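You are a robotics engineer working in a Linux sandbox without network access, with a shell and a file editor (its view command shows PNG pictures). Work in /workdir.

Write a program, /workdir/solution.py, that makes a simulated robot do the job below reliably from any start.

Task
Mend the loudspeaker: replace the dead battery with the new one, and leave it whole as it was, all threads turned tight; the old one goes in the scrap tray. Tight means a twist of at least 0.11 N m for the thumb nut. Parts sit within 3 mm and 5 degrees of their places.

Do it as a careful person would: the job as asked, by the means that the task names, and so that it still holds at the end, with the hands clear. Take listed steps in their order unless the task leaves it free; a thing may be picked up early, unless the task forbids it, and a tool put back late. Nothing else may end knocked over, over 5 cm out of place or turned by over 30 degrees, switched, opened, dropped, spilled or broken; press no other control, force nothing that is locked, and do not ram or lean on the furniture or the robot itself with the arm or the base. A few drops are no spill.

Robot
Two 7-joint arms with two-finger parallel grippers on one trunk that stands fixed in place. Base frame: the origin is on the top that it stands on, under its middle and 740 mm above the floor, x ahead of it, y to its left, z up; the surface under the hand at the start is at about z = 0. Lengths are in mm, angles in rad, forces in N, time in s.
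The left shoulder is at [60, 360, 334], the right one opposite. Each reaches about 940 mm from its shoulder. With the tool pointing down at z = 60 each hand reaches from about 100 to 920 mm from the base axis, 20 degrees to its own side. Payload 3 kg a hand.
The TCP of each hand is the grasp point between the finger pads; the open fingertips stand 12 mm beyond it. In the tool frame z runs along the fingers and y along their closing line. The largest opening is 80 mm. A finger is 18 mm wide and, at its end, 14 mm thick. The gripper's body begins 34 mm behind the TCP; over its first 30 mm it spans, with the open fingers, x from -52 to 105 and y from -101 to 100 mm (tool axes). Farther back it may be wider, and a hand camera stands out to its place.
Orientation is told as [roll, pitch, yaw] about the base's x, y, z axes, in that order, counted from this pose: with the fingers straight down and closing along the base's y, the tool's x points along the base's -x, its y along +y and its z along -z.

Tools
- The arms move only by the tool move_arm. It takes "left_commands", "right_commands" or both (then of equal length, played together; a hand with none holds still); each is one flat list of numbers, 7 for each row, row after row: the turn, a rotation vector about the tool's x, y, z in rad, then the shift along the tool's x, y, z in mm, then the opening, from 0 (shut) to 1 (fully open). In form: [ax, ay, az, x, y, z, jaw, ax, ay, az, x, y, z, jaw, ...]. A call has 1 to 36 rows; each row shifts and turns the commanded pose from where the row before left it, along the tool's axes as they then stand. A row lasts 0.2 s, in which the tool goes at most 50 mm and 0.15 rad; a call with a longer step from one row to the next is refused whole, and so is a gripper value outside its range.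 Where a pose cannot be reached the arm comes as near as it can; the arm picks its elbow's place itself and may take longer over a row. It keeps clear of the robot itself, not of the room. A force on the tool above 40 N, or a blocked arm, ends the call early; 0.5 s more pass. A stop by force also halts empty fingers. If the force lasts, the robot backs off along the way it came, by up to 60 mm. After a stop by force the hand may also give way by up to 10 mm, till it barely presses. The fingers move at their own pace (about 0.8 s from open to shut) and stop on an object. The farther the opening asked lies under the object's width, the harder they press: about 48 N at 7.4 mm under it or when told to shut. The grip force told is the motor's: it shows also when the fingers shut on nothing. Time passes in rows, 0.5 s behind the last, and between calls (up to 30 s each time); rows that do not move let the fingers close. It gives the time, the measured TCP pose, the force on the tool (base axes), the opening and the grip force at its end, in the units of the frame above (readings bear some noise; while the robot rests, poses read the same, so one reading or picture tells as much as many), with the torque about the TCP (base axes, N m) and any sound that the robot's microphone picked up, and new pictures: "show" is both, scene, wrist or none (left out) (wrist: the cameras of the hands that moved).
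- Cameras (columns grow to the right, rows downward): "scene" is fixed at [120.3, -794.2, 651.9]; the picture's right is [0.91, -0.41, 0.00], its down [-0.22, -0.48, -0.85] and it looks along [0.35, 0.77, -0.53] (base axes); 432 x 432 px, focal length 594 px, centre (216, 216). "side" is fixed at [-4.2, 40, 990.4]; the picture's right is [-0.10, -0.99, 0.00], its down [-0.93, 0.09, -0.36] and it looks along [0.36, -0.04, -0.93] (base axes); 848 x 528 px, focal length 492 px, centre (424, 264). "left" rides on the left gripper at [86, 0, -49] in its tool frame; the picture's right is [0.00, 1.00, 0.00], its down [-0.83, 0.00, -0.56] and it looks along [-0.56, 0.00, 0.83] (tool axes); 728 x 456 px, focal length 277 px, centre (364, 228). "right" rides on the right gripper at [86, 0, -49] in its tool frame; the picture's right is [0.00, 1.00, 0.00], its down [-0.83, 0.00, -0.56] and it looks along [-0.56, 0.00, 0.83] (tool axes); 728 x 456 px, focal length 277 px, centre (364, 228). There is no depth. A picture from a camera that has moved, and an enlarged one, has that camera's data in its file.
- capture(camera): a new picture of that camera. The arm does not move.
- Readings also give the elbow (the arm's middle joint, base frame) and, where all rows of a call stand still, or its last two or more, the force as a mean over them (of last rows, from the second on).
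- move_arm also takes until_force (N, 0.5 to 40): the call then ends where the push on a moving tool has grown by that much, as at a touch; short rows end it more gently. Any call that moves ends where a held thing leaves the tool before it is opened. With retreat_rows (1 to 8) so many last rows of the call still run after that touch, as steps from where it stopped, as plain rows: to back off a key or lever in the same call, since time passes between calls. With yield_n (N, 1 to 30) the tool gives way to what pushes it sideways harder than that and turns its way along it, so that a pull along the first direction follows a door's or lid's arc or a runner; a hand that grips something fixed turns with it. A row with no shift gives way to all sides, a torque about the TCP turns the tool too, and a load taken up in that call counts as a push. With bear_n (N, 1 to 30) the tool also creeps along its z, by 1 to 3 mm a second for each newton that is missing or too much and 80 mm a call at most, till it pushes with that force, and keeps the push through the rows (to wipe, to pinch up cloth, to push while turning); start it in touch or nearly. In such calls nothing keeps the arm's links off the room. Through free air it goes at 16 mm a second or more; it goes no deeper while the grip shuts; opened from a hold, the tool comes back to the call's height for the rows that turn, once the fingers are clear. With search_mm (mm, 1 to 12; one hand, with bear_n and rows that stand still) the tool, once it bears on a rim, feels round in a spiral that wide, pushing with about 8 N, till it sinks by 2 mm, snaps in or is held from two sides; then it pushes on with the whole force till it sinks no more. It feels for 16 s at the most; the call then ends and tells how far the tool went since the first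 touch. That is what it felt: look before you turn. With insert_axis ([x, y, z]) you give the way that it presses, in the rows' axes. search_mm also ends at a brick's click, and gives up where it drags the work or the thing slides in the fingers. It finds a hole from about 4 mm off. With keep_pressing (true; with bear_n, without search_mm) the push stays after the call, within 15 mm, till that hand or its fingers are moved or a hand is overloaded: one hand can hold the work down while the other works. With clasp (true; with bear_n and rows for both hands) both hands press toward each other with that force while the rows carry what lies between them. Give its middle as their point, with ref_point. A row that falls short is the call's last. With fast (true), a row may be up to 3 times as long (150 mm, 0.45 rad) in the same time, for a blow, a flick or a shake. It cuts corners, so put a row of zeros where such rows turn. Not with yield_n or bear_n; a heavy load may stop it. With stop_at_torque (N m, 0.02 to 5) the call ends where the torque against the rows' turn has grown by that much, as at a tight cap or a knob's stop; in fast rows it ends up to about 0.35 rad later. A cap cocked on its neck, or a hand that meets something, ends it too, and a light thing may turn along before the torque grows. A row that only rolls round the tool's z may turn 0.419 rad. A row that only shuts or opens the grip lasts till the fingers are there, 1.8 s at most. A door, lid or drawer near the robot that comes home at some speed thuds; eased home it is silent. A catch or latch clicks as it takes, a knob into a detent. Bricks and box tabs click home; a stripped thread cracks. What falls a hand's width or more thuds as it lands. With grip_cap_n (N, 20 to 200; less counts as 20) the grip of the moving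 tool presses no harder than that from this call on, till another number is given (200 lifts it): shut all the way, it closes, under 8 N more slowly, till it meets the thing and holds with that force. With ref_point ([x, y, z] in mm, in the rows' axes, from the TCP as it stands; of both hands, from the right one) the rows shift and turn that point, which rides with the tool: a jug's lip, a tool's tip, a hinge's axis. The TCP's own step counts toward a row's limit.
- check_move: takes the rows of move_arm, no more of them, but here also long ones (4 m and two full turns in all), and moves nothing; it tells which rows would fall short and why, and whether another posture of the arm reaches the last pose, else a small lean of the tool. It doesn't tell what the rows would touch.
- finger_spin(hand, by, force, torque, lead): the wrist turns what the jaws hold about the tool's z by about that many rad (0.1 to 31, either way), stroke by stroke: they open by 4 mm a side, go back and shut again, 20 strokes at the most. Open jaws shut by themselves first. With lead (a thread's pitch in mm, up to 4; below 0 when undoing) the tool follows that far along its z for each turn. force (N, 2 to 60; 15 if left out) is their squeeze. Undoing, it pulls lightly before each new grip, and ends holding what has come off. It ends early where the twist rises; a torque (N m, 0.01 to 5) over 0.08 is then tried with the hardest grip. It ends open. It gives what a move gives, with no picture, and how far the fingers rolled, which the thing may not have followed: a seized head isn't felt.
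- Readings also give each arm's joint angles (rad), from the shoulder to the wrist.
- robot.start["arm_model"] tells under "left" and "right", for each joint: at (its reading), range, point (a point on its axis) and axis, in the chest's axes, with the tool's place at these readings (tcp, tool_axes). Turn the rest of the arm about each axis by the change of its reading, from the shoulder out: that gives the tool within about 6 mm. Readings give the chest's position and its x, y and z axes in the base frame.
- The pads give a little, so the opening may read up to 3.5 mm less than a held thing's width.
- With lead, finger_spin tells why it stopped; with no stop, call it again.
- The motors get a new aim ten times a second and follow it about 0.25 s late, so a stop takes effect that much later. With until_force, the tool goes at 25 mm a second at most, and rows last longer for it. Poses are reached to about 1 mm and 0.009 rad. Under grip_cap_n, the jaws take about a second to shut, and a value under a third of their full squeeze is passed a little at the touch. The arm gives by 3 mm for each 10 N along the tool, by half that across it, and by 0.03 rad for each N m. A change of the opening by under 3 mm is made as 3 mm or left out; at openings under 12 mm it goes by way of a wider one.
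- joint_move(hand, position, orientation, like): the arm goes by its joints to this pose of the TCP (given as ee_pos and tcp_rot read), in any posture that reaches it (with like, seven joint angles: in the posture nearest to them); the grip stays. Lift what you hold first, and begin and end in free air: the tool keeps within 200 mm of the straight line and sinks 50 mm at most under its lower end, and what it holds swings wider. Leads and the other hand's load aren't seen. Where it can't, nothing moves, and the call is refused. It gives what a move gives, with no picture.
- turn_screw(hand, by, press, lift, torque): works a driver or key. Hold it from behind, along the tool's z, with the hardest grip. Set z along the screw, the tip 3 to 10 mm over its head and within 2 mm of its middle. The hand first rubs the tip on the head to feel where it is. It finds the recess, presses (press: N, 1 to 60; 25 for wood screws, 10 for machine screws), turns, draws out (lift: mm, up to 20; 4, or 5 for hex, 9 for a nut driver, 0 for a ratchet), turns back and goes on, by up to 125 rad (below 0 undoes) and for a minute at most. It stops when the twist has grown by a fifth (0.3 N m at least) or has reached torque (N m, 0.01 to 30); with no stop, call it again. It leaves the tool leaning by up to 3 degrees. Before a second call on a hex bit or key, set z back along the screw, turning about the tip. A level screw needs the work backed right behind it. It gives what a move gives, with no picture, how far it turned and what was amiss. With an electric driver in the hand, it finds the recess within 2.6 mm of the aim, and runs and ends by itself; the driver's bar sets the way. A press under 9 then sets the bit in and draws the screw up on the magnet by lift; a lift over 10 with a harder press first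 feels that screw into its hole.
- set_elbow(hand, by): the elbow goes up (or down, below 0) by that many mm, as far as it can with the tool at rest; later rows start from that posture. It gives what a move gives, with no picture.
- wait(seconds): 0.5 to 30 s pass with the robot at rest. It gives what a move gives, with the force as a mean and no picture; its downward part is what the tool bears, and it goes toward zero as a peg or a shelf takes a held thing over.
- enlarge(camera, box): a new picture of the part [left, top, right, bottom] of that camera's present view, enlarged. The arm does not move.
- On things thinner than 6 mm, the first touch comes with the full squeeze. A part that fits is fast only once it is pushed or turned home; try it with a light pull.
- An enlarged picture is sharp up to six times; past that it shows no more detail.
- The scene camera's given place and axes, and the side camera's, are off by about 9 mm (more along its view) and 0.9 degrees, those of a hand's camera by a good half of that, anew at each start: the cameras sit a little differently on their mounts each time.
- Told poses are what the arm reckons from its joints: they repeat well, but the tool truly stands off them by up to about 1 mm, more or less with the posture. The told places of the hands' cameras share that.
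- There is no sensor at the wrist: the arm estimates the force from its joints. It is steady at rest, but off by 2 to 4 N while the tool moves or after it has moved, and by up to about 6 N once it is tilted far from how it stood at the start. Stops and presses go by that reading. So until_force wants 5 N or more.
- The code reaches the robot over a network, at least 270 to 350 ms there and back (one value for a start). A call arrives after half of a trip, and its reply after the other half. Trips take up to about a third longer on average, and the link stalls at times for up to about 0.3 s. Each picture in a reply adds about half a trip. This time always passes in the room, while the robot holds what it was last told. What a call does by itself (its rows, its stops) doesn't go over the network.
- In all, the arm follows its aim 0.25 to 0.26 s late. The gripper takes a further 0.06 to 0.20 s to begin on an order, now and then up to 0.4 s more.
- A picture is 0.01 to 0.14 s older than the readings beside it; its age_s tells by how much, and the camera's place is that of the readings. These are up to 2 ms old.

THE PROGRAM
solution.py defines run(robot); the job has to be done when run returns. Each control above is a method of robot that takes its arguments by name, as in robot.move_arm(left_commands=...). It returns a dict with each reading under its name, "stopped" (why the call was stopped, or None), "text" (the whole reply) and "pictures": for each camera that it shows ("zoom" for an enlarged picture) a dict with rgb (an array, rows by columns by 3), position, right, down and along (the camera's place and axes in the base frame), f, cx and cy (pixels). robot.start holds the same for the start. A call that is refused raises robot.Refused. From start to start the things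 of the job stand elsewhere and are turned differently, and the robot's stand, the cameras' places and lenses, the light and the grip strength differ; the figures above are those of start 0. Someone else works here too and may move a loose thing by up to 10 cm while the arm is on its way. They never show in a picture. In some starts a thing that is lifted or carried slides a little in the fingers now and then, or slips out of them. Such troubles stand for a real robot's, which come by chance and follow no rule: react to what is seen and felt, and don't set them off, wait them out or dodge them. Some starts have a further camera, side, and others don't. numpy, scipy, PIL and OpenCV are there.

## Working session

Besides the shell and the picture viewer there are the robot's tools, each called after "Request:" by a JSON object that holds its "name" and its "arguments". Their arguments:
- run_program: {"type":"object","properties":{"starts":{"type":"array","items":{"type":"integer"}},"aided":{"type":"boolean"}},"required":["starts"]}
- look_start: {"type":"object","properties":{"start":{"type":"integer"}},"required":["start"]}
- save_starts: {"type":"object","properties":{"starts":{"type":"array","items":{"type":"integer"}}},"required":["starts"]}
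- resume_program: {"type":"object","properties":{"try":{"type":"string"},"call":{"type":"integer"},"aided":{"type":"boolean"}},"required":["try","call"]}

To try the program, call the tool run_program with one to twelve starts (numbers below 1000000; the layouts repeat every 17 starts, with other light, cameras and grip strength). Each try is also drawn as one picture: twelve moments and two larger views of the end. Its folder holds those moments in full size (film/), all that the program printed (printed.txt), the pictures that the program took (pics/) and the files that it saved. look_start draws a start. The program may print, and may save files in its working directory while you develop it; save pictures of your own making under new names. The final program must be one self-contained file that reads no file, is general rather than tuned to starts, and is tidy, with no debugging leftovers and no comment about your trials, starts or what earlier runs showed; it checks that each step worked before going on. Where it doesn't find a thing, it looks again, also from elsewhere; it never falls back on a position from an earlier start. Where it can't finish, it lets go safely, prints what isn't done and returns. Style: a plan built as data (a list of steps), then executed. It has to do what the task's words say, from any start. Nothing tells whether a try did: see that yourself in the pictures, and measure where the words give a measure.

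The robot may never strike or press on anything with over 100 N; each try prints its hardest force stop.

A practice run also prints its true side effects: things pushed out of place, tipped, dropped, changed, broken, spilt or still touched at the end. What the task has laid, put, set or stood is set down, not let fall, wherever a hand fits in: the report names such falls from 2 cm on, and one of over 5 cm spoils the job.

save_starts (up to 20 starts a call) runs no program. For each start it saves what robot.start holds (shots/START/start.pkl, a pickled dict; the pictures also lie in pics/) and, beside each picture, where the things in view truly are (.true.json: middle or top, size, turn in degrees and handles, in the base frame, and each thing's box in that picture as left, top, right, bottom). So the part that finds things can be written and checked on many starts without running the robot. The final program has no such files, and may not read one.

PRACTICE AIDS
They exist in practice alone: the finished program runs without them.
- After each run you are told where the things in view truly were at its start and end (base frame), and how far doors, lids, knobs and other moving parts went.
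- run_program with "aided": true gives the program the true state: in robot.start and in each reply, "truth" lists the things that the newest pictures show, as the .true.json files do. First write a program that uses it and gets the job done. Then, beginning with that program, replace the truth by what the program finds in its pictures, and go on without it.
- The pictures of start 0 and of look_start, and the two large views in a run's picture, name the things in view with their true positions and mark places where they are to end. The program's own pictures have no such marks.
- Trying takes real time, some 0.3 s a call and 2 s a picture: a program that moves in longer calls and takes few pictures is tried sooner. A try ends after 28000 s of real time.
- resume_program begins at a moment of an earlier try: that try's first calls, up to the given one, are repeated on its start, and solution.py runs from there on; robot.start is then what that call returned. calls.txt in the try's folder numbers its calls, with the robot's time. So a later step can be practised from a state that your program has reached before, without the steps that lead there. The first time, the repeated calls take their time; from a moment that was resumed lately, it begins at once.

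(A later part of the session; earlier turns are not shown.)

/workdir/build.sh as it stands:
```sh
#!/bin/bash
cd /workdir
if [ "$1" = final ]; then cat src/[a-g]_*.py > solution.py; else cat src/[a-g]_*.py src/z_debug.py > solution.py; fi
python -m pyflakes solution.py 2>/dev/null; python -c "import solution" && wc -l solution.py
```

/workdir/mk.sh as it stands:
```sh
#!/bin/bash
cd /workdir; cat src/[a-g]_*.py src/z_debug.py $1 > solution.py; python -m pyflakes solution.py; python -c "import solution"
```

```bash
cd /workdir/src && cat g_job.py z_debug.py build.sh mk.sh
```

```text
# ---------------------------------------------------------------- the steps

STROKE, NUT_OPENING = 4.6, 27.0
ATTEMPTS = 5


def fold_away(hand, _):
    """Lifts both hands clear of the bench and parks the left one."""
    idle = Arm(hand.arm.robot, "left")
    for arm, park in ((idle, hand_pose(250, 470, 700, .5)), (hand.arm, None)):
        top = flat(-30, 0, max(380 - arm.aim[2, 3], 0)) @ arm.aim
        if arm.follow(arm.line(arm.aim, top) + ([] if park is None else arm.line(top, park)), FULLY_OPEN):
            raise Setback(f"the {arm.side} arm was stopped")


def find_speaker(hand):
    """Gives a picture that shows the closed speaker, and its cover's pose."""
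    for pose in (lookout(300, -20, z=380), lookout(300, 150, z=380), lookout(330, 80, 0, 380), lookout(300, -200, z=380)):
        view = hand.look_from(pose)
        hand.eye.learn_table(view)
        for cover in search(view, COVER, COVER.seat[2, 3]):
            return view, cover @ flat(yaw=math.pi * (wrap(yaw_of(cover)) > 0))
    raise Setback("the speaker is nowhere to be seen")


def map_bench(hand, _):
    """Finds the speaker, calibrates the camera on it, and maps what stands round it."""
    arm, bench = hand.arm, hand.bench
    overview, cover = find_speaker(hand)
    poses = [cover @ hand_pose(x, 0, 116, yaw) for x, yaw in ((0, math.pi), (0, -QUARTER), (0, QUARTER), (70, QUARTER))]
    close_views = [hand.look_from(poses[0])] + [hand.look(arm.line(arm.aim, pose)) for pose in poses[1:]]
    cover = hand.eye.calibrate(close_views + [overview], cover)
    if cover is None:
        raise Setback("the pictures of the speaker do not agree")
    bench.speaker = levelled(cover, 0)
    x, y = cover[:2, 3]
    views = [hand.look_from(lookout(x, y - 40, 0, 380)), hand.look_from(hand_pose(x + 200, y - 100, 380, math.pi)), overview]
    for part in (TRAY, NEW_CELL):
        any(bench.spot(view, part) for view in views)
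    bench.ground = carve(views, bench.things())


def take_out(hand, part):
    """Grips a part that sits in the speaker."""
    hand.grasp(part, hand.inspect_speaker(part), part.grips[0])


def unclip(hand):
    """Pulls the cover off while its side pressure holds the shell against the jig's rim."""
    arm, sideways = hand.arm, hand.bench.speaker[:3, 1]
    start = arm.aim
    for lean in (8, 11, 14):
        leaning = flat(*lean * sideways) @ start
        hand.move(arm.line(arm.aim, leaning, 2))
        for lift in range(2, 12):
            hand.move([raised(leaning, lift)])
            if arm.heard("pop"):
                hand.move(arm.line(arm.aim, raised(start, lift)))
                return
            if arm.tool[2, 3] > start[2, 3] + 4:
                break
        hand.move(arm.line(arm.aim, start, 3))
    hand.let_go()
    hand.bench.stack.append(COVER)
    raise Setback("the cover did not come off")


def nut_grip(hand, nut, height, angle):
    """The hand's pose at the start of a stroke by that angle."""
    stud = hand.bench.speaker @ nut.seat
    return hand_pose(*stud[:2, 3], height + nut.grips[0].pose[2, 3], hand.arm.middle_yaw(stud) - angle / 2)


def stroke(hand, nut, height, angle, pace=.41, **options):
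    """Takes a new grip on a nut with its underside at that height and turns it by the angle (above 0: off).

    Gives how far it turned, and whether it met resistance."""
    arm, grip = hand.arm, nut_grip(hand, nut, height, angle)
    hand.move([*arm.roll(arm.aim, arm.yaw(grip) - arm.yaw(arm.aim)), grip], NUT_OPENING)
    arm.settle()
    rise = np.clip(height + angle * THREAD_LEAD, nut.seat[2, 3], NUT_ON_STUD) - height
    resisted = hand.feel(arm.roll(grip, angle, rise, pace), 0, **options)
    if abs(arm.width - 16.7) > 3:
        hand.move([arm.aim], NUT_OPENING)
        raise Setback(f"the fingers missed the {nut.name}")
    return abs(arm.yaw(arm.tool) - arm.yaw(grip)), resisted


def plate_height(view, bench, nut):
    plate = refine([view], PLATE, bench.place_of(PLATE), (2, 2, 3, .02, .04, .02))[0]
    return (plate @ flat(nut.seat[0, 3], 0, PLATE.size[2]))[2, 3]


def unscrew(hand, nut):
    """Turns a nut till it lifts off without the speaker."""
    arm, bench = hand.arm, hand.bench
    hand.inspect_speaker(PLATE)
    stud, turned = bench.place_of(nut), 0.0
    grip = nut_grip(hand, nut, stud[2, 3], STROKE)
    hand.look_from(raised(grip, 30), NUT_OPENING)
    hand.move(arm.line(arm.aim, grip, 5), until_force=12)
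    while turned < 2 * THREAD_TURN:
        turned += stroke(hand, nut, min(stud[2, 3] + turned * THREAD_LEAD, NUT_ON_STUD), STROKE)[0]
        if turned > THREAD_TURN + 2:
            before, after = hand.look(), hand.look([raised(arm.aim, 3.5)])
            if plate_height(after, bench, nut) - plate_height(before, bench, nut) < 1.5:
                resting = refine([before], nut, levelled(stud, NUT_ON_STUD))[0]
                return hand.take_up(after, nut, after.tool @ inverse(before.tool) @ resting)
            hand.move([raised(arm.aim, -3.5)])
    raise Setback(f"the {nut.name} did not come off")


def remove(hand, part):
    """Takes a part off the speaker and lays it on the table."""
    if part not in hand.bench.stack:
        hand.inspect(part)
        return
    if part in NUTS:
        unscrew(hand, part)
    else:
        take_out(hand, part)
    if part is COVER:
        unclip(hand)
    hand.lay_aside()


def scrap(hand, part):
    """Lays a part in the scrap tray."""
    arm, bench = hand.arm, hand.bench
    if TRAY not in bench.loose:
        hand.find(TRAY)
    if part in bench.stack:
        take_out(hand, part)
    else:
        hand.fetch(part)
    target = hand.place_in_tray()
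    view = hand.look_from(raised(target, 70) @ inverse(hand.hold))
    tray, agreement = refine([view], TRAY, bench.loose[TRAY], reaches=(30, 14, 8))
    if agreement < .4 or apart(tray, bench.loose[TRAY]) > 8:
        del bench.loose[TRAY]
        raise Setback("the scrap tray has been moved")
    if hand.lower(target, 30) > 6:
        raise Setback(f"the {part.name} did not reach the tray's floor")
    bench.loose[part] = levelled(hand.let_go(), TRAY_FLOOR)
    view = hand.look(arm.line(arm.aim, raised(arm.aim, 90)))
    (tray, tray_agreement), (left, agreement) = refine([view], TRAY, tray, reaches=(30, 14, 8)), refine([view], part, bench.loose[part])
    if min(agreement, tray_agreement) < .4 or apart(left, tray) > 35:
        raise Setback(f"the {part.name} does not lie in the tray")
    del bench.loose[part]


def bring(hand, part):
    """Measures the speaker's place, then fetches the part that comes next."""
    hand.inspect_speaker(PLATE if PLATE in hand.bench.stack else SHELL)
    hand.fetch(part)


def insert(hand, part, target, tolerance=1.5):
    """Lowers the held part into the speaker, feeling round for the way in if it stands on an edge."""
    gap = hand.lower(target, max(part.entry - target[2, 3], 0) + 10)
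    if gap > tolerance:
        hand.feel([hand.arm.aim] * 2, bear_n=8, search_mm=4)
        hand.feel(hand.arm.line(hand.arm.aim, raised(hand.arm.aim, -hand.height_above(target) - 4), 2), until_force=8)
        if hand.height_above(target) > tolerance:
            raise Setback(f"the {part.name} did not go into its place")


def fit(hand, part):
    """Lays a part in its place in the speaker."""
    if part not in hand.bench.stack:
        bring(hand, part)
        insert(hand, part, hand.bench.speaker @ part.seat)
        hand.let_go()
        hand.bench.stack.append(part)
    hand.inspect_speaker(part)


def tighten(hand, nut):
    """Runs a nut down its stud, then turns it slowly till it has resisted twice. Gives whether it did."""
    turned, resisted_before = 0.0, False
    for _ in range(20):
        height = max(NUT_ON_STUD - turned * THREAD_LEAD, nut.seat[2, 3])
        if turned < THREAD_TURN - 2.5:
            turned += stroke(hand, nut, height, -min(STROKE, THREAD_TURN - 1.5 - turned), stop_at_torque=.3)[0]
            continue
        angle, resisted = stroke(hand, nut, height, -2.6, pace=.075, stop_at_torque=.25)
        turned += angle
        if resisted and resisted_before and angle < .4:
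            return True
        resisted_before = resisted
    return False


def screw_on(hand, nut):
    """Sets a nut on its stud and turns it tight."""
    arm, bench = hand.arm, hand.bench
    if nut in bench.stack:
        unscrew(hand, nut)
        hand.lay_aside()
    bring(hand, nut)
    grip = nut_grip(hand, nut, NUT_ON_STUD, -STROKE)
    insert(hand, nut, flat(*grip[:2, 3], NUT_ON_STUD, yaw_of(grip @ hand.hold)), 1.2)
    hand.let_go()
    bench.stack.append(nut)
    tight = tighten(hand, nut)
    hand.move([arm.aim, *arm.line(arm.aim, raised(arm.aim, 30), 15)], NUT_OPENING)
    if not tight:
        raise Setback(f"the {nut.name} does not get tight")


def push_home(hand):
    """Pushes straight down, harder step by step, till there is a snap. Gives whether it came."""
    arm = hand.arm
    for depth in (6, *[1.5] * 12):
        x, y, push = arm.reply["right_wrist_force"]
        if push > 34:
            break
        hand.feel([flat(.1 * x, .1 * y, -depth) @ arm.aim] * 2)
        if arm.heard("snap"):
            return True
    return False


def clip_on(hand, cover):
    """Sets the cover on the shell and pushes it home."""
    bench = hand.bench
    if cover not in bench.stack:
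        bring(hand, cover)
        insert(hand, cover, bench.speaker @ cover.seat, 2.5)
        if not (hand.arm.heard("snap") or push_home(hand)):
            raise Setback("the cover did not snap in")
        hand.let_go()
        bench.stack.append(cover)
    hand.inspect_speaker(cover)


def stand_back(hand, _):
    hand.survey()


Step = namedtuple("Step", "aim action part")
PLAN = [
    Step("lift the hands clear", fold_away, None),
    Step("find the speaker and map the bench", map_bench, None),
    Step("take off the cover", remove, COVER),
    *[Step(f"unscrew the {nut.name}", remove, nut) for nut in NUTS],
    Step("take out the driver plate", remove, PLATE),
    Step("take out the board", remove, BOARD),
    Step("put the dead battery in the scrap tray", scrap, DEAD_CELL),
    Step("put in the new battery", fit, NEW_CELL),
    Step("put back the board", fit, BOARD),
    Step("put back the driver plate", fit, PLATE),
    *[Step(f"screw the {nut.name} tight", screw_on, nut) for nut in NUTS],
    Step("clip the cover on", clip_on, COVER),
    Step("stand back", stand_back, None),
]


def carry_out(step, hand, refused):
    """Tries a step till it has worked, each time with an empty hand. Gives whether it did."""
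    for _ in range(ATTEMPTS):
        try:
            if hand.held:
                hand.lay_aside()
            if step.part:
                hand.survey()
            step.action(hand, step.part)
            return True
        except (Setback, refused) as trouble:
            print(f"While trying to {step.aim}: {trouble}.")
    return False


def run(robot):
    hand = Hand(robot)
    for number, step in enumerate(PLAN):
        if not carry_out(step, hand, robot.Refused):
            print("Not done: " + "; ".join(rest.aim for rest in PLAN[number:]) + ".")
            return
    print("The loudspeaker is mended.")


# ================================================================ development only
import sys, pickle, time, traceback
_run = run
_LOG = dict(views=[], fits=[], moves=[])
def _p(pose): return "(%.1f %.1f %.1f | %.1f t%.1f)" % (*pose[:3, 3], math.degrees(yaw_of(pose)), math.degrees(tilt_of(pose)))
def _caller(n=2):
    return ">".join(f.name for f in traceback.extract_stack()[:-n] if f.name not in ("run", "_w", "<module>", "<listcomp>", "move", "feel", "follow", "carry_out", "main") and f.filename == _caller.__code__.co_filename)
def _hook(owner, name, after):
    old = getattr(owner, name) if owner else globals()[name]
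    def _w(*a, **k):
        r = old(*a, **k); after(r, *a, **k); return r
    setattr(owner, name, _w) if owner else globals().__setitem__(name, _w)
_N = [0]
def _read(r, arm, reply):
    if reply is arm.robot.start: return
    _N[0] += 1; s = arm.side
    ex = [l.replace("the force on the tool changed by as much as was asked; the commanded pose now lies on the row's line, as far along as the tool got", "TOUCH").replace("the torque grew by the amount asked; the commanded pose is now the measured one", "TWIST").replace(" (right hand)", "")[:250] for l in reply["text"].split("\n") if not l.startswith(("left_", "right_", "left j", "right j", "time_s", "chest", "stops so", "picture"))]
    d = (arm.tool - arm.aim)[:3, 3]
    _LOG["moves"].append((_N[0], _caller(), arm.aim, arm.tool, reply[s + "_joint angles"], reply["stopped"]))
    print("#%d t%.0f %s %s d%s F%s Tz%.2f w%.1f q%.1f" % (_N[0], reply["time_s"], _caller(), _p(arm.tool @ FINGERS_DOWN), d.round(1).tolist(), reply[s + "_wrist_force"], reply[s + "_ft_torque"][2], arm.width, reply[s + "_joint angles"][2]), *ex)
    if reply.get("truth"): _LOG["truth"] = reply["truth"]
def _view(r, view, picture, tool, eye):
    view.n = len(_LOG["views"])
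    _LOG["views"].append(dict(call=_N[0], tag=_caller(), jpg=cv2.imencode(".png", picture["rgb"])[1], cam={k: picture[k] for k in picture if k != "rgb"}, tool=tool, truth=_LOG.pop("truth", None)))
    _LOG["eye"] = eye
def _refine(r, views, part, pose, *a, **k):
    c = _caller()
    if "search" in c: return
    _LOG["fits"].append(dict(view=views[0].n, part=part.name, prior=pose, pose=r[0], agreement=r[1], tag=c))
    t = ""
    for o in _LOG["views"][views[0].n]["truth"] or []:
        if "centre" in o and o["name"].split()[-1] == part.name.split()[-1] and np.linalg.norm(np.array(o["centre"][:2]) - r[0][:2, 3]) < 25: t += " TRUE %s %s %s z%s" % (o["centre"][:2], o["yaw"], o.get("tilt"), o["foot_top_z"][0])
    print("     fit v%d %s %s -> %s a%.2f%s" % (views[0].n, part.name, _p(pose), _p(r[0]), r[1], t))
_hook(Arm, "read", _read); _hook(View, "__init__", _view); _hook(None, "refine", _refine)
_hook(Bench, "spot", lambda r, b, v, p: print("     spot v%d %s %s" % (v.n, p.name, _p(b.loose[p]) if r else "NOT SEEN")))
_hook(Hand, "lower", lambda r, h, *a: print("     gap %.1f" % r))
_hook(Hand, "choose_grip", lambda r, h, p, *a: print("     grip", [g is r for g in p.grips].index(True), r.suits))
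_carry = carry_out
def carry_out(step, hand, refused):
    print("==", step.aim); _LOG["hand"] = hand
    return _carry(step, hand, refused)
def run(robot):
    real = sys.stdout; sys.stdout = open("out.txt", "w", buffering=1); t0 = time.process_time()
    try:
        _run(robot)
    except Exception:
        print("CRASH", traceback.format_exc())
    h = _LOG.pop("hand"); e = _LOG.pop("eye", None)
    pickle.dump(dict(_LOG, mount=h.eye.mount, table=h.eye.table_colour, ground=h.bench.ground.astype(np.int16)), open("log.pkl", "wb"))
    sys.stdout.flush(); sys.stdout = real
    L = open("out.txt").read().splitlines()
    print("\n".join([l[:160] for l in L if l.startswith(("While", "Not done", "The loud", "CRASH"))][:12]), "cpu %.0f" % (time.process_time() - t0))cat: build.sh: No such file or directory
cat: mk.sh: No such file or directory
```

```bash
cd /workdir && cat build.sh mk.sh; cat src/b_fit.py src/d_find.py; ls; ls runs tries 2>/dev/null | tail -30
```

```text
#!/bin/bash
cd /workdir
if [ "$1" = final ]; then cat src/[a-g]_*.py > solution.py; else cat src/[a-g]_*.py src/z_debug.py > solution.py; fi
python -m pyflakes solution.py 2>/dev/null; python -c "import solution" && wc -l solution.py
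#!/bin/bash
cd /workdir; cat src/[a-g]_*.py src/z_debug.py $1 > solution.py; python -m pyflakes solution.py; python -c "import solution"
# ---------------------------------------------------------------- pictures

GAMMA = 2.2

# A colour is a list of soft limits (weights of log red, green and blue; threshold; softness),
# in a picture that is scaled so that the table top is neutral.
REDNESS, GREENNESS, BLUENESS = np.array([[1, -1, 0], [-.5, 1, -.5], [0, -1, 1]])
YELLOWNESS, BRIGHTNESS = np.array([[.5, .5, -1], [1 / 3] * 3])
RED = [(REDNESS, .27, .15), (BLUENESS, -.25, .15)]
GREEN = [(-REDNESS, .17, .1), (GREENNESS, .1, .08)]
BLUE = [(BLUENESS - REDNESS, .85, .3), (BLUENESS, .3, .2)]
YELLOW = [(YELLOWNESS, .5, .3), (-REDNESS, -.55, .2)]
BLACK = [(-BRIGHTNESS, .85, .3), (REDNESS, -.35, .2), (-REDNESS, -.35, .2)]
GREY = [(-YELLOWNESS, .13, .08), (YELLOWNESS, -.55, .15), (BRIGHTNESS, -.95, .25), (REDNESS, -.3, .15)]

# An edge is the convex outline of some points as a camera sees it, with a colour on its inner side.
Edge = namedtuple("Edge", "points colour")


def likeness(scaled, colour):
    """How much each pixel has the colour, from 0 to 1."""
    logs = np.log(scaled)
    return np.clip(np.min([.5 + (logs @ weights - level) / (2 * soft) for weights, level, soft in colour], 0), 0, 1)


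class View:
    """A picture of the hand camera, and the pose of the tool when it was taken."""

    def __init__(self, picture, tool, eye):
        self.tool, self.eye = tool, eye
        self.focal, self.centre = picture["f"], np.array([picture["cx"], picture["cy"]]) - .5
        light = ((picture["rgb"] + 8.0) / (eye.table_colour + 8)).astype(np.float32) ** GAMMA
        self.scaled = cv2.GaussianBlur(light, (0, 0), .6) ** (1 / GAMMA)
        self.size = np.array(self.scaled.shape[1::-1])

    @property
    def camera(self):
        return self.tool @ self.eye.mount

    def project(self, points, camera=None):
        seen = carry(inverse(self.camera if camera is None else camera), points)
        return seen[:, :2] / np.maximum(seen[:, 2:], 5) * self.focal + self.centre

    def on_level(self, pixels, z):
        """Where the rays through these pixels meet the height z."""
        camera = self.camera
        rays = np.c_[(np.asarray(pixels, float) - self.centre) / self.focal, np.ones(len(pixels))] @ camera[:3, :3].T
        return camera[:3, 3] + rays * ((z - camera[2, 3]) / np.minimum(rays[:, 2], -.05))[:, None]

    def shows(self, pixels, border=0):
        return np.all((pixels >= border) & (pixels <= self.size - 1 - border), axis=-1)

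    def sample(self, pixels):
        return cv2.remap(self.scaled, pixels.astype(np.float32), None, cv2.INTER_LINEAR,
                         borderMode=cv2.BORDER_REPLICATE)

    def silhouette(self, points, margin=0):
        mask = np.zeros(self.scaled.shape[:2], np.uint8)
        hull = cv2.convexHull(np.clip(self.project(points), -5000, 5000).round().astype(np.int32))
        cv2.fillConvexPoly(mask, hull, 1)
        if margin:
            cv2.polylines(mask, [hull], True, 1, 2 * margin)
        return mask > 0

    def trace(self, edge, pose, reach):
        """Model points along an edge, with the picture's nearest matching edge points.

        Gives the model points, the edge's normals, the pixels found, and which were found."""
        corners = self.project(carry(pose, edge.points))
        order = cv2.convexHull(corners.astype(np.float32), returnPoints=False).ravel()
        sides = corners[np.roll(order, -1)] - corners[order]
        lengths = np.linalg.norm(sides, axis=1) + 1e-9
        ends = np.cumsum(lengths)
        along = (np.arange(count := int(np.clip(ends[-1] / 3, 24, 240))) + .5) * ends[-1] / count
        side = np.searchsorted(ends, along)
        share = ((ends[side] - along) / lengths[side])[:, None]
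        points = edge.points[order[side]] * share + edge.points[np.roll(order, -1)[side]] * (1 - share)
        pixels = self.project(carry(pose, points))
        normals = (sides / lengths[:, None])[side][:, ::-1] * [1, -1]
        inside = self.shows(pixels, 4)
        if not inside.any():
            return points[:0], normals[:0], pixels[:0], inside[:0]
        points, pixels, normals = points[inside], pixels[inside], normals[inside]

        offsets = np.arange(-reach - 4, reach + 4.1, .5)
        profile = self.sample(pixels[:, None] + normals[:, None] * offsets[:, None])
        drop = ndimage.correlate1d(likeness(profile, edge.colour), [.2] * 5 + [0] + [-.2] * 5, axis=1, mode="nearest")
        drop[:, np.abs(offsets) > reach] = 0
        best = np.argmax(drop - .15 * np.abs(offsets) / reach, axis=1)
        rows, light = np.arange(len(best)), profile ** GAMMA
        found = drop[rows, best] > .35
        change = light[rows, np.minimum(best + 4, len(offsets) - 1)] - light[rows, np.maximum(best - 3, 0)]
        steepness = np.maximum(np.einsum("nsc,nc->ns", np.gradient(light, axis=1), change), 1e-7) ** 2
        offset = offsets[best]
        for _ in range(3):
            weight = steepness * np.exp(-.5 * ((offsets - offset[:, None]) / 1.2) ** 2)
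            offset = weight @ offsets / weight.sum(1)
        return points, normals, pixels + normals * offset[:, None], found


def align(sightings, spread, reaches):
    """Finds the parameters that lay model edges on the pictures' edges.

    A sighting is (view, edges, placing); placing(parameters) gives the part's pose and the camera's mount.
    spread is how far each parameter may lie from zero. Gives the parameters and the share of the edges
    in view that agree with the pictures."""
    spread = np.array(spread, float)
    values, agreement = np.zeros(len(spread)), 0.0
    for reach in reaches:
        matches, total = [], 0
        for view, edges, placing in sightings:
            pose, mount = placing(values)
            as_seen = view.camera @ inverse(view.tool @ mount) @ pose
            points, normals, pixels, found = map(np.concatenate, zip(*[view.trace(e, as_seen, reach) for e in edges]))
            matches.append((view, placing, points[found], normals[found], pixels[found]))
            total += len(found)

        def misses(trial):
            result = []
            for view, placing, points, normals, pixels in matches:
                pose, mount = placing(trial)
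                result.append(np.sum((view.project(carry(pose, points), view.tool @ mount) - pixels) * normals, 1))
            return np.concatenate(result)

        if len(misses(values)) < 12:
            return values, 0.0
        tolerance = max(.5, reach / 6)
        for turn in range(5):
            miss = misses(values)
            slope = np.array([misses(values + d) - miss for d in np.diag(spread) * 1e-3]).T * 1e3
            weight = 1 / (1 + (miss / (tolerance * (3 if turn == 0 else 1))) ** 2) / (2 * tolerance) ** 2
            values = values - spread * np.linalg.solve(slope.T * weight @ slope + np.eye(len(spread)),
                                                       slope.T * weight @ miss + values / spread)
        agreement = np.sum(np.abs(misses(values)) < .45 * reach) / max(total, 24)
    return values, float(agreement)


# ---------------------------------------------------------------- finding things

CELL_MM = 2.5
GROUND = np.stack(np.meshgrid(np.arange(0, 760, CELL_MM), np.arange(-620, 720, CELL_MM), indexing="ij"), -1)
LEVEL_SPREAD, FREE_SPREAD = (6, 6, .01, 1e-4, 1e-4, .1), (4, 1, 4, .02, .1, .02)


class Eye:
    """What is known about the hand camera: its pose on the tool and the table's colour in its pictures."""

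    def __init__(self, picture, tool):
        axes = np.c_[picture["right"], picture["down"], picture["along"]]
        self.mount = inverse(tool) @ frame(Rotation.from_matrix(axes).as_matrix(), picture["position"])
        self.table_colour = np.full(3, 128.0)

    def learn_table(self, view):
        near = GROUND[(np.abs(GROUND[..., 0] - 270) < 140) & (np.abs(GROUND[..., 1] - 50) < 280)][::7]
        pixels = view.project(np.c_[near, np.zeros(len(near))])
        shade = np.median(view.sample(pixels[view.shows(pixels)][None])[0], axis=0)
        self.table_colour = (self.table_colour + 8) * shade - 8
        view.scaled /= shade

    def calibrate(self, views, cover):
        """Corrects the mount from several views of the closed speaker; gives the cover's pose, or None."""
        def placing(values):
            return cover @ flat(values[6], values[7], 0, values[8]), self.mount @ nudge(values[:6])

        values, agreement = align([(view, COVER.edges, placing) for view in views],
                                  [10] * 3 + [.01] * 3 + [15, 15, .05], (50, 30, 15, 6, 3, 3))
        if agreement < .7:
            return None
        cover, self.mount = placing(values)
        return cover


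def refine(views, part, pose, spread=LEVEL_SPREAD, reaches=(14, 6, 3, 3)):
    """The part's pose near the given one, and how well it agrees with the pictures."""
    def placing(values):
        return pose @ nudge(values), views[0].eye.mount

    values, agreement = align([(view, part.edges, placing) for view in views], spread, reaches)
    return placing(values)[0], agreement


def bare_table(view):
    """The pixels that show the table top."""
    logs = cv2.GaussianBlur(np.log(view.scaled), (0, 0), 1.2)
    plain = ((logs @ YELLOWNESS > -.06) & (logs @ YELLOWNESS < .16)
             & (np.abs(logs @ REDNESS) < .09) & (logs @ BRIGHTNESS > -.9))
    labels, count = ndimage.label(ndimage.binary_opening(plain, iterations=2))
    areas = np.bincount(labels.ravel(), minlength=count + 1)
    areas[0] = 0
    return areas[labels] > 4000


def overhead(view, z):
    """The picture as a map of the ground grid at height z, and the cells that it covers."""
    pixels = view.project(np.c_[GROUND.reshape(-1, 2), np.full(GROUND[..., 0].size, z)]).reshape(GROUND.shape)
    return pixels, view.shows(pixels)


def stencil(edge, yaw, gap):
    """A filter that answers to an edge's colour just inside its outline, and to other colours outside."""
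    corners = carry(flat(yaw=yaw), edge.points)[:, 1::-1] / CELL_MM
    half = int(np.abs(corners).max() + gap / CELL_MM + 5)
    inside = np.zeros((2 * half + 1,) * 2, np.uint8)
    cv2.fillConvexPoly(inside, cv2.convexHull(((corners + half) * 16).round().astype(np.int32)), 1, shift=4)
    depth = (ndimage.distance_transform_edt(inside) - ndimage.distance_transform_edt(1 - inside)) * CELL_MM
    inner, outer = (depth > 0) & (depth < 11), (depth < -gap) & (depth > -gap - 7)
    return (inner / inner.sum() - outer / outer.sum()).astype(np.float32)


def search(view, part, z=0.0):
    """The poses at which the part shows lying flat at height z, the best first."""
    top = np.mean([part.edges[0].points[:, 2].min(), part.edges[0].points[:, 2].max()])
    pixels, covered = overhead(view, z + top)
    patch = view.sample(pixels)
    colours = [(likeness(patch, edge.colour) * covered).astype(np.float32) for edge in part.edges]
    yaws = np.arange(0, math.pi, math.pi / 18) if part.size[0] > part.size[1] else np.zeros(1)
    scores = np.array([np.mean([cv2.filter2D(colour, -1, stencil(edge, yaw, .3 * top + 2))
                                for edge, colour in zip(part.edges, colours)], 0) for yaw in yaws])
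    best = scores.max(0)
    peaks = np.argwhere((best == ndimage.maximum_filter(best, int(part.size[1] / CELL_MM))) & (best > .3))
    table = ndimage.binary_fill_holes(bare_table(view))
    found = []
    for row, column in sorted(peaks, key=lambda peak: -best[tuple(peak)])[:8]:
        rough = flat(*GROUND[row, column], z, yaws[scores[:, row, column].argmax()])
        pose, agreement = refine([view], part, rough, reaches=(10, 6, 5))
        body = carry(pose, body_of(part.size))
        surround = view.silhouette(body, 8) & ~view.silhouette(body, 4)
        if agreement > .5 and surround.any() and table[surround].mean() > .3:
            found.append((agreement * best[row, column], pose))
    return [pose for _, pose in sorted(found, key=lambda entry: -entry[0])]


def label_side(view, pose):
    """Above 0 where a battery's long line of print lies on the -y side of this pose, below 0 on the other."""
    x, y = np.meshgrid(np.arange(-21, 21.1, .5), np.arange(-12, 12.1, .5))
    points = carry(pose, np.c_[x.ravel(), y.ravel(), np.full(x.size, CELL[:, 2].max())])
    face = np.log(view.sample(view.project(points).reshape(*x.shape, 2)))
    ink = np.linalg.norm(face - np.median(face, axis=(0, 1)), axis=2) ** 2 * x ** 2
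    return float(-np.sum(ink * np.sign(y)) / np.sum(ink))


# ---------------------------------------------------------------- room to move

TALLEST = 290.0
ROBOT_FOOTPRINTS = [(flat(), (104, 104, 60)), (flat(), (146, 62, 103)),
                    (flat(60, 360), (220, 210, 400)), (flat(60, -360), (220, 210, 400))]


def cells_of(points):
    index = np.rint((points[..., :2] - GROUND[0, 0]) / CELL_MM).astype(int)
    return np.clip(index[..., 0], 0, GROUND.shape[0] - 1), np.clip(index[..., 1], 0, GROUND.shape[1] - 1)


def stamp(heights, pose, size):
    corners = carry(pose, body_of(size))
    mask = np.zeros(heights.shape, np.uint8)
    cv2.fillConvexPoly(mask, cv2.convexHull(np.c_[cells_of(corners)[::-1]].astype(np.int32)), 1)
    np.maximum(heights, mask * corners[:, 2].max(), out=heights)


def carve(views, known):
    """The greatest height that unknown things can have on each cell, given the table that the views show."""
    heights = np.full(GROUND.shape[:2], TALLEST, np.float32)
    for view in views:
        clear = bare_table(view)
        for pose, size in known:
            clear |= view.silhouette(carry(pose, body_of(size)), 5)
        clear = (~ndimage.binary_opening(~clear, iterations=2, border_value=1)).astype(np.uint8)
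        for z in np.arange(0.0, TALLEST, 8):
            pixels, covered = overhead(view, z)
            heights[(cv2.remap(clear, pixels.astype(np.float32), None, cv2.INTER_NEAREST) > 0)
                    & covered & (heights > z)] = z
    beyond = GROUND[:, 0, 0] > 400
    overhang = np.maximum.accumulate(heights[beyond], 0)
    heights[beyond] = np.where(overhang > 100, overhang, heights[beyond])
    for pose, size in ROBOT_FOOTPRINTS:
        stamp(heights, pose, size)
    return heights


def mesh(x_low, x_high, y_low, y_high, z):
    x, y = np.meshgrid(np.linspace(x_low, x_high, int((x_high - x_low) / 12) + 2),
                       np.linspace(y_low, y_high, int((y_high - y_low) / 12) + 2))
    return np.c_[x.ravel(), y.ravel(), np.full(x.size, z)]


def underside(part, z=0.0):
    return mesh(-part.size[0] / 2, part.size[0] / 2, -part.size[1] / 2, part.size[1] / 2, z)


def gripper_points(opening):
    """Points on the underside of the gripper, in the tool frame."""
    finger = np.vstack([mesh(-9, 9, opening / 2, opening / 2 + 14, 12),
                        mesh(-10, 10, opening / 2 + 20, opening / 2 + 27, -10)])
    return np.vstack([finger, finger * [1, -1, 1], mesh(-30, 30, -101, 101, -34), mesh(40, 105, -26, 26, -34),
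                      mesh(-52, -45, -40, 40, -45), circle(130, -130)[::3], circle(150, -220)[::3]])


class Room:
    """A map of heights, and what fits above it."""

    def __init__(self, heights):
        self.heights, self.widened = heights, {}

    def fits(self, poses, points, margin):
        """For each of the poses, whether the points stay off everything when that is widened by the margin."""
        if margin not in self.widened:
            disc = cv2.getStructuringElement(cv2.MORPH_ELLIPSE, (2 * round(abs(margin) / CELL_MM) + 1,) * 2)
            self.widened[margin] = (cv2.dilate if margin > 0 else cv2.erode)(self.heights, disc)
        poses = np.asarray(poses)
        placed = points @ poses[:, :3, :3].transpose(0, 2, 1) + poses[:, None, :3, 3]
        below = self.widened[margin][cells_of(placed)]
        return np.all((below == 0) | (placed[..., 2] > below + 2), axis=1)

    def cost(self, poses, points, fines):
        """For each of the poses, the sum of the fines for the margins that it does not keep."""
        return sum(fine * ~self.fits(poses, points, margin) for margin, fine in fines.items())


build.sh
dev
ed.py
lst.py
mk.sh
pics
runs
shots
solution.py
src
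start0
v
017_start0
018_start17
018_start18
018_start22
018_start25
018_start26
018_start27
018_start29
018_start31
018_start32
018_start33
019_start17
020_start18
020_start22
020_start25
020_start26
020_start27
020_start29
020_start31
020_start32
020_start33
020_start38
020_start40
021_start0
022_start0
023_start0
023_start18
023_start26
023_start27
024_start0
```

Request:
{"name": "run_program", "arguments": {"starts": [35,36,37,39,41,43,45,47], "aided": true}}

```text
start 35: the program ran to its end; ended at 103 s after 29 calls; force stops 0; side effects: none; picture: runs/025_start35/film.png
truly, at the start (base frame, mm): new battery middle [153.0, 117.0, 5.0], turned -145.0 degrees; grille cover middle [268.0, 80.0, 40.0], turned -90.0 degrees; scrap tray top [216.0, -171.0, 4.0], turned 133.0 degrees; leaflet middle [509.0, 50.0, 133.0], turned -84.0 degrees; power bank sleeve middle [418.0, -375.0, 41.0], turned -90.0 degrees; scrap tray middle [216.0, -171.0, 12.0], turned -47.0 degrees; speaker back shell middle [268.0, 80.0, 28.0], turned -90.0 degrees
truly, at the end (base frame, mm): new battery middle [153.0, 117.0, 5.0], turned -145.0 degrees; amplifier board middle [268.0, 80.0, 33.0], turned -90.0 degrees; driver plate middle [268.0, 80.0, 39.0], turned -90.0 degrees; thumb nut middle [268.0, 138.0, 51.0], turned -90.0 degrees; thumb nut middle [268.0, 22.0, 51.0], turned -90.0 degrees; grille cover middle [181.0, 308.0, 21.0], turned -102.0 degrees; scrap tray top [216.0, -171.0, 4.0], turned 133.0 degrees
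While trying to take off the cover: the cover slipped out of the fingers.
While trying to take off the cover: a pose was out of reach.
While trying to take off the cover: a pose was out of reach.
While trying to take off the cover: a pose was out of reach.
While trying to take off the cover: a pose was out of reach.
Not done: take off the cover; unscrew the right nut; unscrew the left nut; take out the driver plate; take out the board; put the dead battery in the scrap tray cpu 7

start 36: the program ran to its end; ended at 466 s after 130 calls; force stops 0; side effects: none; picture: runs/025_start36/film.png
truly, at the start (base frame, mm): new battery middle [222.0, -42.0, 5.0], turned -56.0 degrees; grille cover middle [318.0, 80.0, 40.0], turned -90.0 degrees; scrap tray top [383.0, -162.0, 4.0], turned 73.0 degrees; leaflet middle [613.0, 176.0, 133.0], turned -96.0 degrees; scrap tray middle [383.0, -162.0, 12.0], turned -107.0 degrees; power bank sleeve middle [468.0, -375.0, 41.0], turned -90.0 degrees; round cell middle [258.0, -330.0, 36.0], turned -90.0 degrees; upper cell spacer middle [403.0, -440.0, 12.0], turned -90.0 degrees; round cell middle [258.0, -364.0, 36.0], turned -90.0 degrees; speaker back shell middle [318.0, 80.0, 28.0], turned -90.0 degrees; lower cell spacer middle [338.0, -440.0, 7.0], turned -90.0 degrees; round cell middle [258.0, -398.0, 36.0], turned -90.0 degrees; round cell middle [258.0, -432.0, 36.0], turned -90.0 degrees
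truly, at the end (base frame, mm): new battery middle [319.0, 81.0, 23.0], turned -90.0 degrees; amplifier board middle [424.0, 136.0, 5.0], turned -90.0 degrees; driver plate middle [325.0, 350.0, 8.0], turned 0.0 degrees; thumb nut middle [401.0, 260.0, 5.0], turned 27.0 degrees; thumb nut middle [295.0, 275.0, 5.0], turned 118.0 degrees; grille cover middle [205.0, 110.0, 21.0], turned -90.0 degrees; dead battery middle [383.0, -160.0, 9.0], turned -78.0 degrees; scrap tray top [383.0, -162.0, 4.0], turned 73.0 degrees; speaker back shell middle [318.0, 80.0, 28.0], turned -90.0 degrees; leaflet middle [613.0, 176.0, 133.0], turned -96.0 degrees; scrap tray middle [383.0, -162.0, 12.0], turned -107.0 degrees
While trying to put back the board: the shell does not sit in its place.
While trying to put back the board: the shell does not sit in its place.
While trying to put back the board: the shell does not sit in its place.
While trying to put back the board: the fingers missed the board.
While trying to put back the board: the shell does not sit in its place.
Not done: put back the board; put back the driver plate; screw the right nut tight; screw the left nut tight; clip the cover on; stand back. cpu 17

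start 37: the program ran to its end; ended at 803 s after 224 calls; force stops 0; side effects: none; picture: runs/025_start37/film.png
truly, at the start (base frame, mm): new battery middle [352.0, -41.0, 5.0], turned -27.0 degrees; grille cover middle [318.0, 130.0, 40.0], turned -90.0 degrees; scrap tray top [373.0, -181.0, 4.0], turned 103.0 degrees; leaflet middle [583.0, 198.0, 133.0], turned -93.0 degrees; power bank sleeve middle [468.0, -325.0, 41.0], turned -90.0 degrees; scrap tray middle [373.0, -181.0, 12.0], turned -77.0 degrees; upper cell spacer middle [403.0, -390.0, 12.0], turned -90.0 degrees; round cell middle [258.0, -280.0, 36.0], turned -90.0 degrees; round cell middle [258.0, -314.0, 36.0], turned -90.0 degrees; speaker back shell middle [318.0, 130.0, 28.0], turned -90.0 degrees; lower cell spacer middle [338.0, -390.0, 7.0], turned -90.0 degrees; round cell middle [258.0, -348.0, 36.0], turned -90.0 degrees; round cell middle [258.0, -382.0, 36.0], turned -90.0 degrees; round cell middle [258.0, -416.0, 36.0], turned -90.0 degrees; usb module middle [408.0, -505.0, 6.0], turned -90.0 degrees
truly, at the end (base frame, mm): new battery middle [318.0, 129.0, 23.0], turned -90.0 degrees; grille cover middle [318.0, 130.0, 40.0], turned -90.0 degrees; dead battery middle [375.0, -184.0, 9.0], turned 13.0 degrees; scrap tray top [373.0, -181.0, 4.0], turned 103.0 degrees; speaker back shell middle [318.0, 130.0, 28.0], turned -90.0 degrees; leaflet middle [583.0, 198.0, 133.0], turned -93.0 degrees; scrap tray middle [373.0, -181.0, 12.0], turned -77.0 degrees
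While trying to put in the new battery: the shell does not sit in its place.
While trying to put in the new battery: the shell does not sit in its place.
While trying to put in the new battery: the shell does not sit in its place.
The loudspeaker is mended. cpu 20

start 39: the program ran to its end; ended at 449 s after 124 calls; force stops 0; side effects: none; picture: runs/025_start39/film.png
truly, at the start (base frame, mm): new battery middle [151.0, 48.0, 5.0], turned 158.0 degrees; grille cover middle [318.0, 230.0, 40.0], turned -90.0 degrees; scrap tray top [264.0, -38.0, 4.0], turned 177.0 degrees; leaflet middle [561.0, 302.0, 133.0], turned -95.0 degrees; speaker back shell middle [318.0, 230.0, 28.0], turned -90.0 degrees; power bank sleeve middle [468.0, -225.0, 41.0], turned -90.0 degrees
truly, at the end (base frame, mm): new battery middle [151.0, 48.0, 5.0], turned 158.0 degrees; amplifier board middle [490.0, -25.0, 5.0], turned -90.0 degrees; driver plate middle [263.0, 365.0, 8.0], turned 0.0 degrees; thumb nut middle [191.0, 125.0, 5.0], turned 25.0 degrees; grille cover middle [400.0, -8.0, 21.0], turned -90.0 degrees; dead battery middle [263.0, -37.0, 9.0], turned -123.0 degrees; scrap tray top [264.0, -38.0, 4.0], turned 177.0 degrees; scrap tray middle [264.0, -38.0, 12.0], turned -3.0 degrees; round cell middle [258.0, -180.0, 36.0], turned -90.0 degrees; lower cell spacer middle [338.0, -290.0, 7.0], turned -90.0 degrees; speaker back shell middle [318.0, 230.0, 28.0], turned -90.0 degrees; power bank sleeve middle [468.0, -225.0, 41.0], turned -90.0 degrees; upper cell spacer middle [403.0, -290.0, 12.0], turned -90.0 degrees; round cell middle [258.0, -350.0, 36.0], turned -90.0 degrees; usb module middle [408.0, -405.0, 6.0], turned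 -90.0 degrees; leaflet middle [561.0, 302.0, 133.0], turned -95.0 degrees
While trying to put the dead battery in the scrap tray: the dead battery slipped out of the fingers.
While trying to put the dead battery in the scrap tray: the fingers missed the dead battery.
While trying to put the dead battery in the scrap tray: the fingers missed the dead battery.
While trying to put the dead battery in the scrap tray: the fingers missed the dead battery.
While trying to put the dead battery in the scrap tray: the fingers missed the dead battery.
Not done: put the dead battery in the scrap tray; put in the new battery; put back the board; put back the driver plate; screw the right nut tight; screw the le cpu 16

start 41: the program ran to its end; ended at 787 s after 216 calls; force stops 0; side effects: none; picture: runs/025_start41/film.png
truly, at the start (base frame, mm): new battery middle [355.0, 6.0, 5.0], turned 64.0 degrees; grille cover middle [268.0, 80.0, 40.0], turned -90.0 degrees; scrap tray top [324.0, -130.0, 4.0], turned -107.0 degrees; leaflet middle [514.0, 119.0, 133.0], turned -93.0 degrees; speaker back shell middle [268.0, 80.0, 28.0], turned -90.0 degrees; power bank sleeve middle [418.0, -375.0, 41.0], turned -90.0 degrees; scrap tray middle [324.0, -130.0, 12.0], turned 73.0 degrees
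truly, at the end (base frame, mm): new battery middle [268.0, 80.0, 23.0], turned -90.0 degrees; grille cover middle [268.0, 80.0, 40.0], turned -90.0 degrees; dead battery middle [326.0, -129.0, 9.0], turned -106.0 degrees; scrap tray top [324.0, -130.0, 4.0], turned -107.0 degrees; speaker back shell middle [268.0, 80.0, 28.0], turned -90.0 degrees; scrap tray middle [324.0, -130.0, 12.0], turned 73.0 degrees; leaflet middle [514.0, 119.0, 133.0], turned -93.0 degrees
The loudspeaker is mended. cpu 16

start 43: the program ran to its end; ended at 814 s after 226 calls; force stops 0; side effects: none; picture: runs/025_start43/film.png
truly, at the start (base frame, mm): new battery middle [414.0, 163.0, 5.0], turned 44.0 degrees; grille cover middle [318.0, 130.0, 40.0], turned -90.0 degrees; scrap tray top [429.0, -93.0, 4.0], turned 168.0 degrees; leaflet middle [570.0, 249.0, 133.0], turned -87.0 degrees; scrap tray middle [429.0, -93.0, 12.0], turned -12.0 degrees; power bank sleeve middle [468.0, -325.0, 41.0], turned -90.0 degrees; speaker back shell middle [318.0, 130.0, 28.0], turned -90.0 degrees; upper cell spacer middle [403.0, -390.0, 12.0], turned -90.0 degrees; round cell middle [258.0, -280.0, 36.0], turned -90.0 degrees
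truly, at the end (base frame, mm): new battery middle [318.0, 129.0, 23.0], turned -90.0 degrees; grille cover middle [318.0, 130.0, 40.0], turned -90.0 degrees; dead battery middle [428.0, -92.0, 9.0], turned -102.0 degrees; scrap tray top [429.0, -93.0, 4.0], turned 168.0 degrees; speaker back shell middle [318.0, 130.0, 28.0], turned -90.0 degrees; scrap tray middle [429.0, -93.0, 12.0], turned -12.0 degrees; leaflet middle [570.0, 249.0, 133.0], turned -87.0 degrees
The loudspeaker is mended. cpu 16

start 45: the program ran to its end; ended at 848 s after 240 calls; force stops 0; side effects: none; picture: runs/025_start45/film.png
truly, at the start (base frame, mm): new battery middle [398.0, 24.0, 5.0], turned -154.0 degrees; grille cover middle [318.0, 130.0, 40.0], turned -90.0 degrees; scrap tray top [297.0, -107.0, 4.0], turned 101.0 degrees; leaflet middle [571.0, 18.0, 133.0], turned -86.0 degrees; power bank sleeve middle [468.0, -325.0, 41.0], turned -90.0 degrees; speaker back shell middle [318.0, 130.0, 28.0], turned -90.0 degrees; scrap tray middle [297.0, -107.0, 12.0], turned -79.0 degrees; upper cell spacer middle [403.0, -390.0, 12.0], turned -90.0 degrees; round cell middle [258.0, -280.0, 36.0], turned -90.0 degrees; round cell middle [258.0, -314.0, 36.0], turned -90.0 degrees; lower cell spacer middle [338.0, -390.0, 7.0], turned -90.0 degrees; round cell middle [258.0, -348.0, 36.0], turned -90.0 degrees; round cell middle [258.0, -382.0, 36.0], turned -90.0 degrees
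truly, at the end (base frame, mm): new battery middle [318.0, 130.0, 23.0], turned -90.0 degrees; grille cover middle [318.0, 130.0, 40.0], turned -90.0 degrees; dead battery middle [299.0, -105.0, 9.0], turned -79.0 degrees; scrap tray top [297.0, -107.0, 4.0], turned 101.0 degrees; leaflet middle [571.0, 18.0, 133.0], turned -86.0 degrees; speaker back shell middle [318.0, 130.0, 28.0], turned -90.0 degrees; scrap tray middle [297.0, -107.0, 12.0], turned -79.0 degrees
While trying to put in the new battery: the shell does not sit in its place.
While trying to put in the new battery: the shell does not sit in its place.
While trying to put in the new battery: the shell does not sit in its place.
While trying to put in the new battery: the shell does not sit in its place.
While trying to put back the board: the shell does not sit in its place.
While trying to put back the board: the shell does not sit in its place.
While trying to put back the board: the shell does not sit in its place.
While trying to put back the driver plate: the driver plate slipped out of the fingers.
The loudspeaker is mended. cpu 26

start 47: the program ran to its end; ended at 788 s after 220 calls; force stops 0; side effects: none; picture: runs/025_start47/film.png
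truly, at the start (base frame, mm): new battery middle [270.0, -116.0, 5.0], turned -110.0 degrees; grille cover middle [318.0, 130.0, 40.0], turned -90.0 degrees; scrap tray top [431.0, -50.0, 4.0], turned 74.0 degrees; leaflet middle [625.0, 15.0, 133.0], turned -89.0 degrees; power bank sleeve middle [468.0, -325.0, 41.0], turned -90.0 degrees; scrap tray middle [431.0, -50.0, 12.0], turned -106.0 degrees; speaker back shell middle [318.0, 130.0, 28.0], turned -90.0 degrees; upper cell spacer middle [403.0, -390.0, 12.0], turned -90.0 degrees; round cell middle [258.0, -280.0, 36.0], turned -90.0 degrees; round cell middle [258.0, -314.0, 36.0], turned -90.0 degrees; lower cell spacer middle [338.0, -390.0, 7.0], turned -90.0 degrees; round cell middle [258.0, -348.0, 36.0], turned -90.0 degrees; round cell middle [258.0, -382.0, 36.0], turned -90.0 degrees; round cell middle [258.0, -416.0, 36.0], turned -90.0 degrees
truly, at the end (base frame, mm): new battery middle [318.0, 129.0, 23.0], turned -90.0 degrees; grille cover middle [318.0, 130.0, 40.0], turned -90.0 degrees; dead battery middle [432.0, -50.0, 9.0], turned -167.0 degrees; scrap tray top [431.0, -50.0, 4.0], turned 74.0 degrees; speaker back shell middle [318.0, 130.0, 28.0], turned -90.0 degrees; scrap tray middle [431.0, -50.0, 12.0], turned -106.0 degrees; leaflet middle [625.0, 15.0, 133.0], turned -89.0 degrees
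While trying to put in the new battery: the shell does not sit in its place.
While trying to put back the board: the shell does not sit in its place.
While trying to screw the left nut tight: the fingers missed the left nut.
The loudspeaker is mended. cpu 20
```

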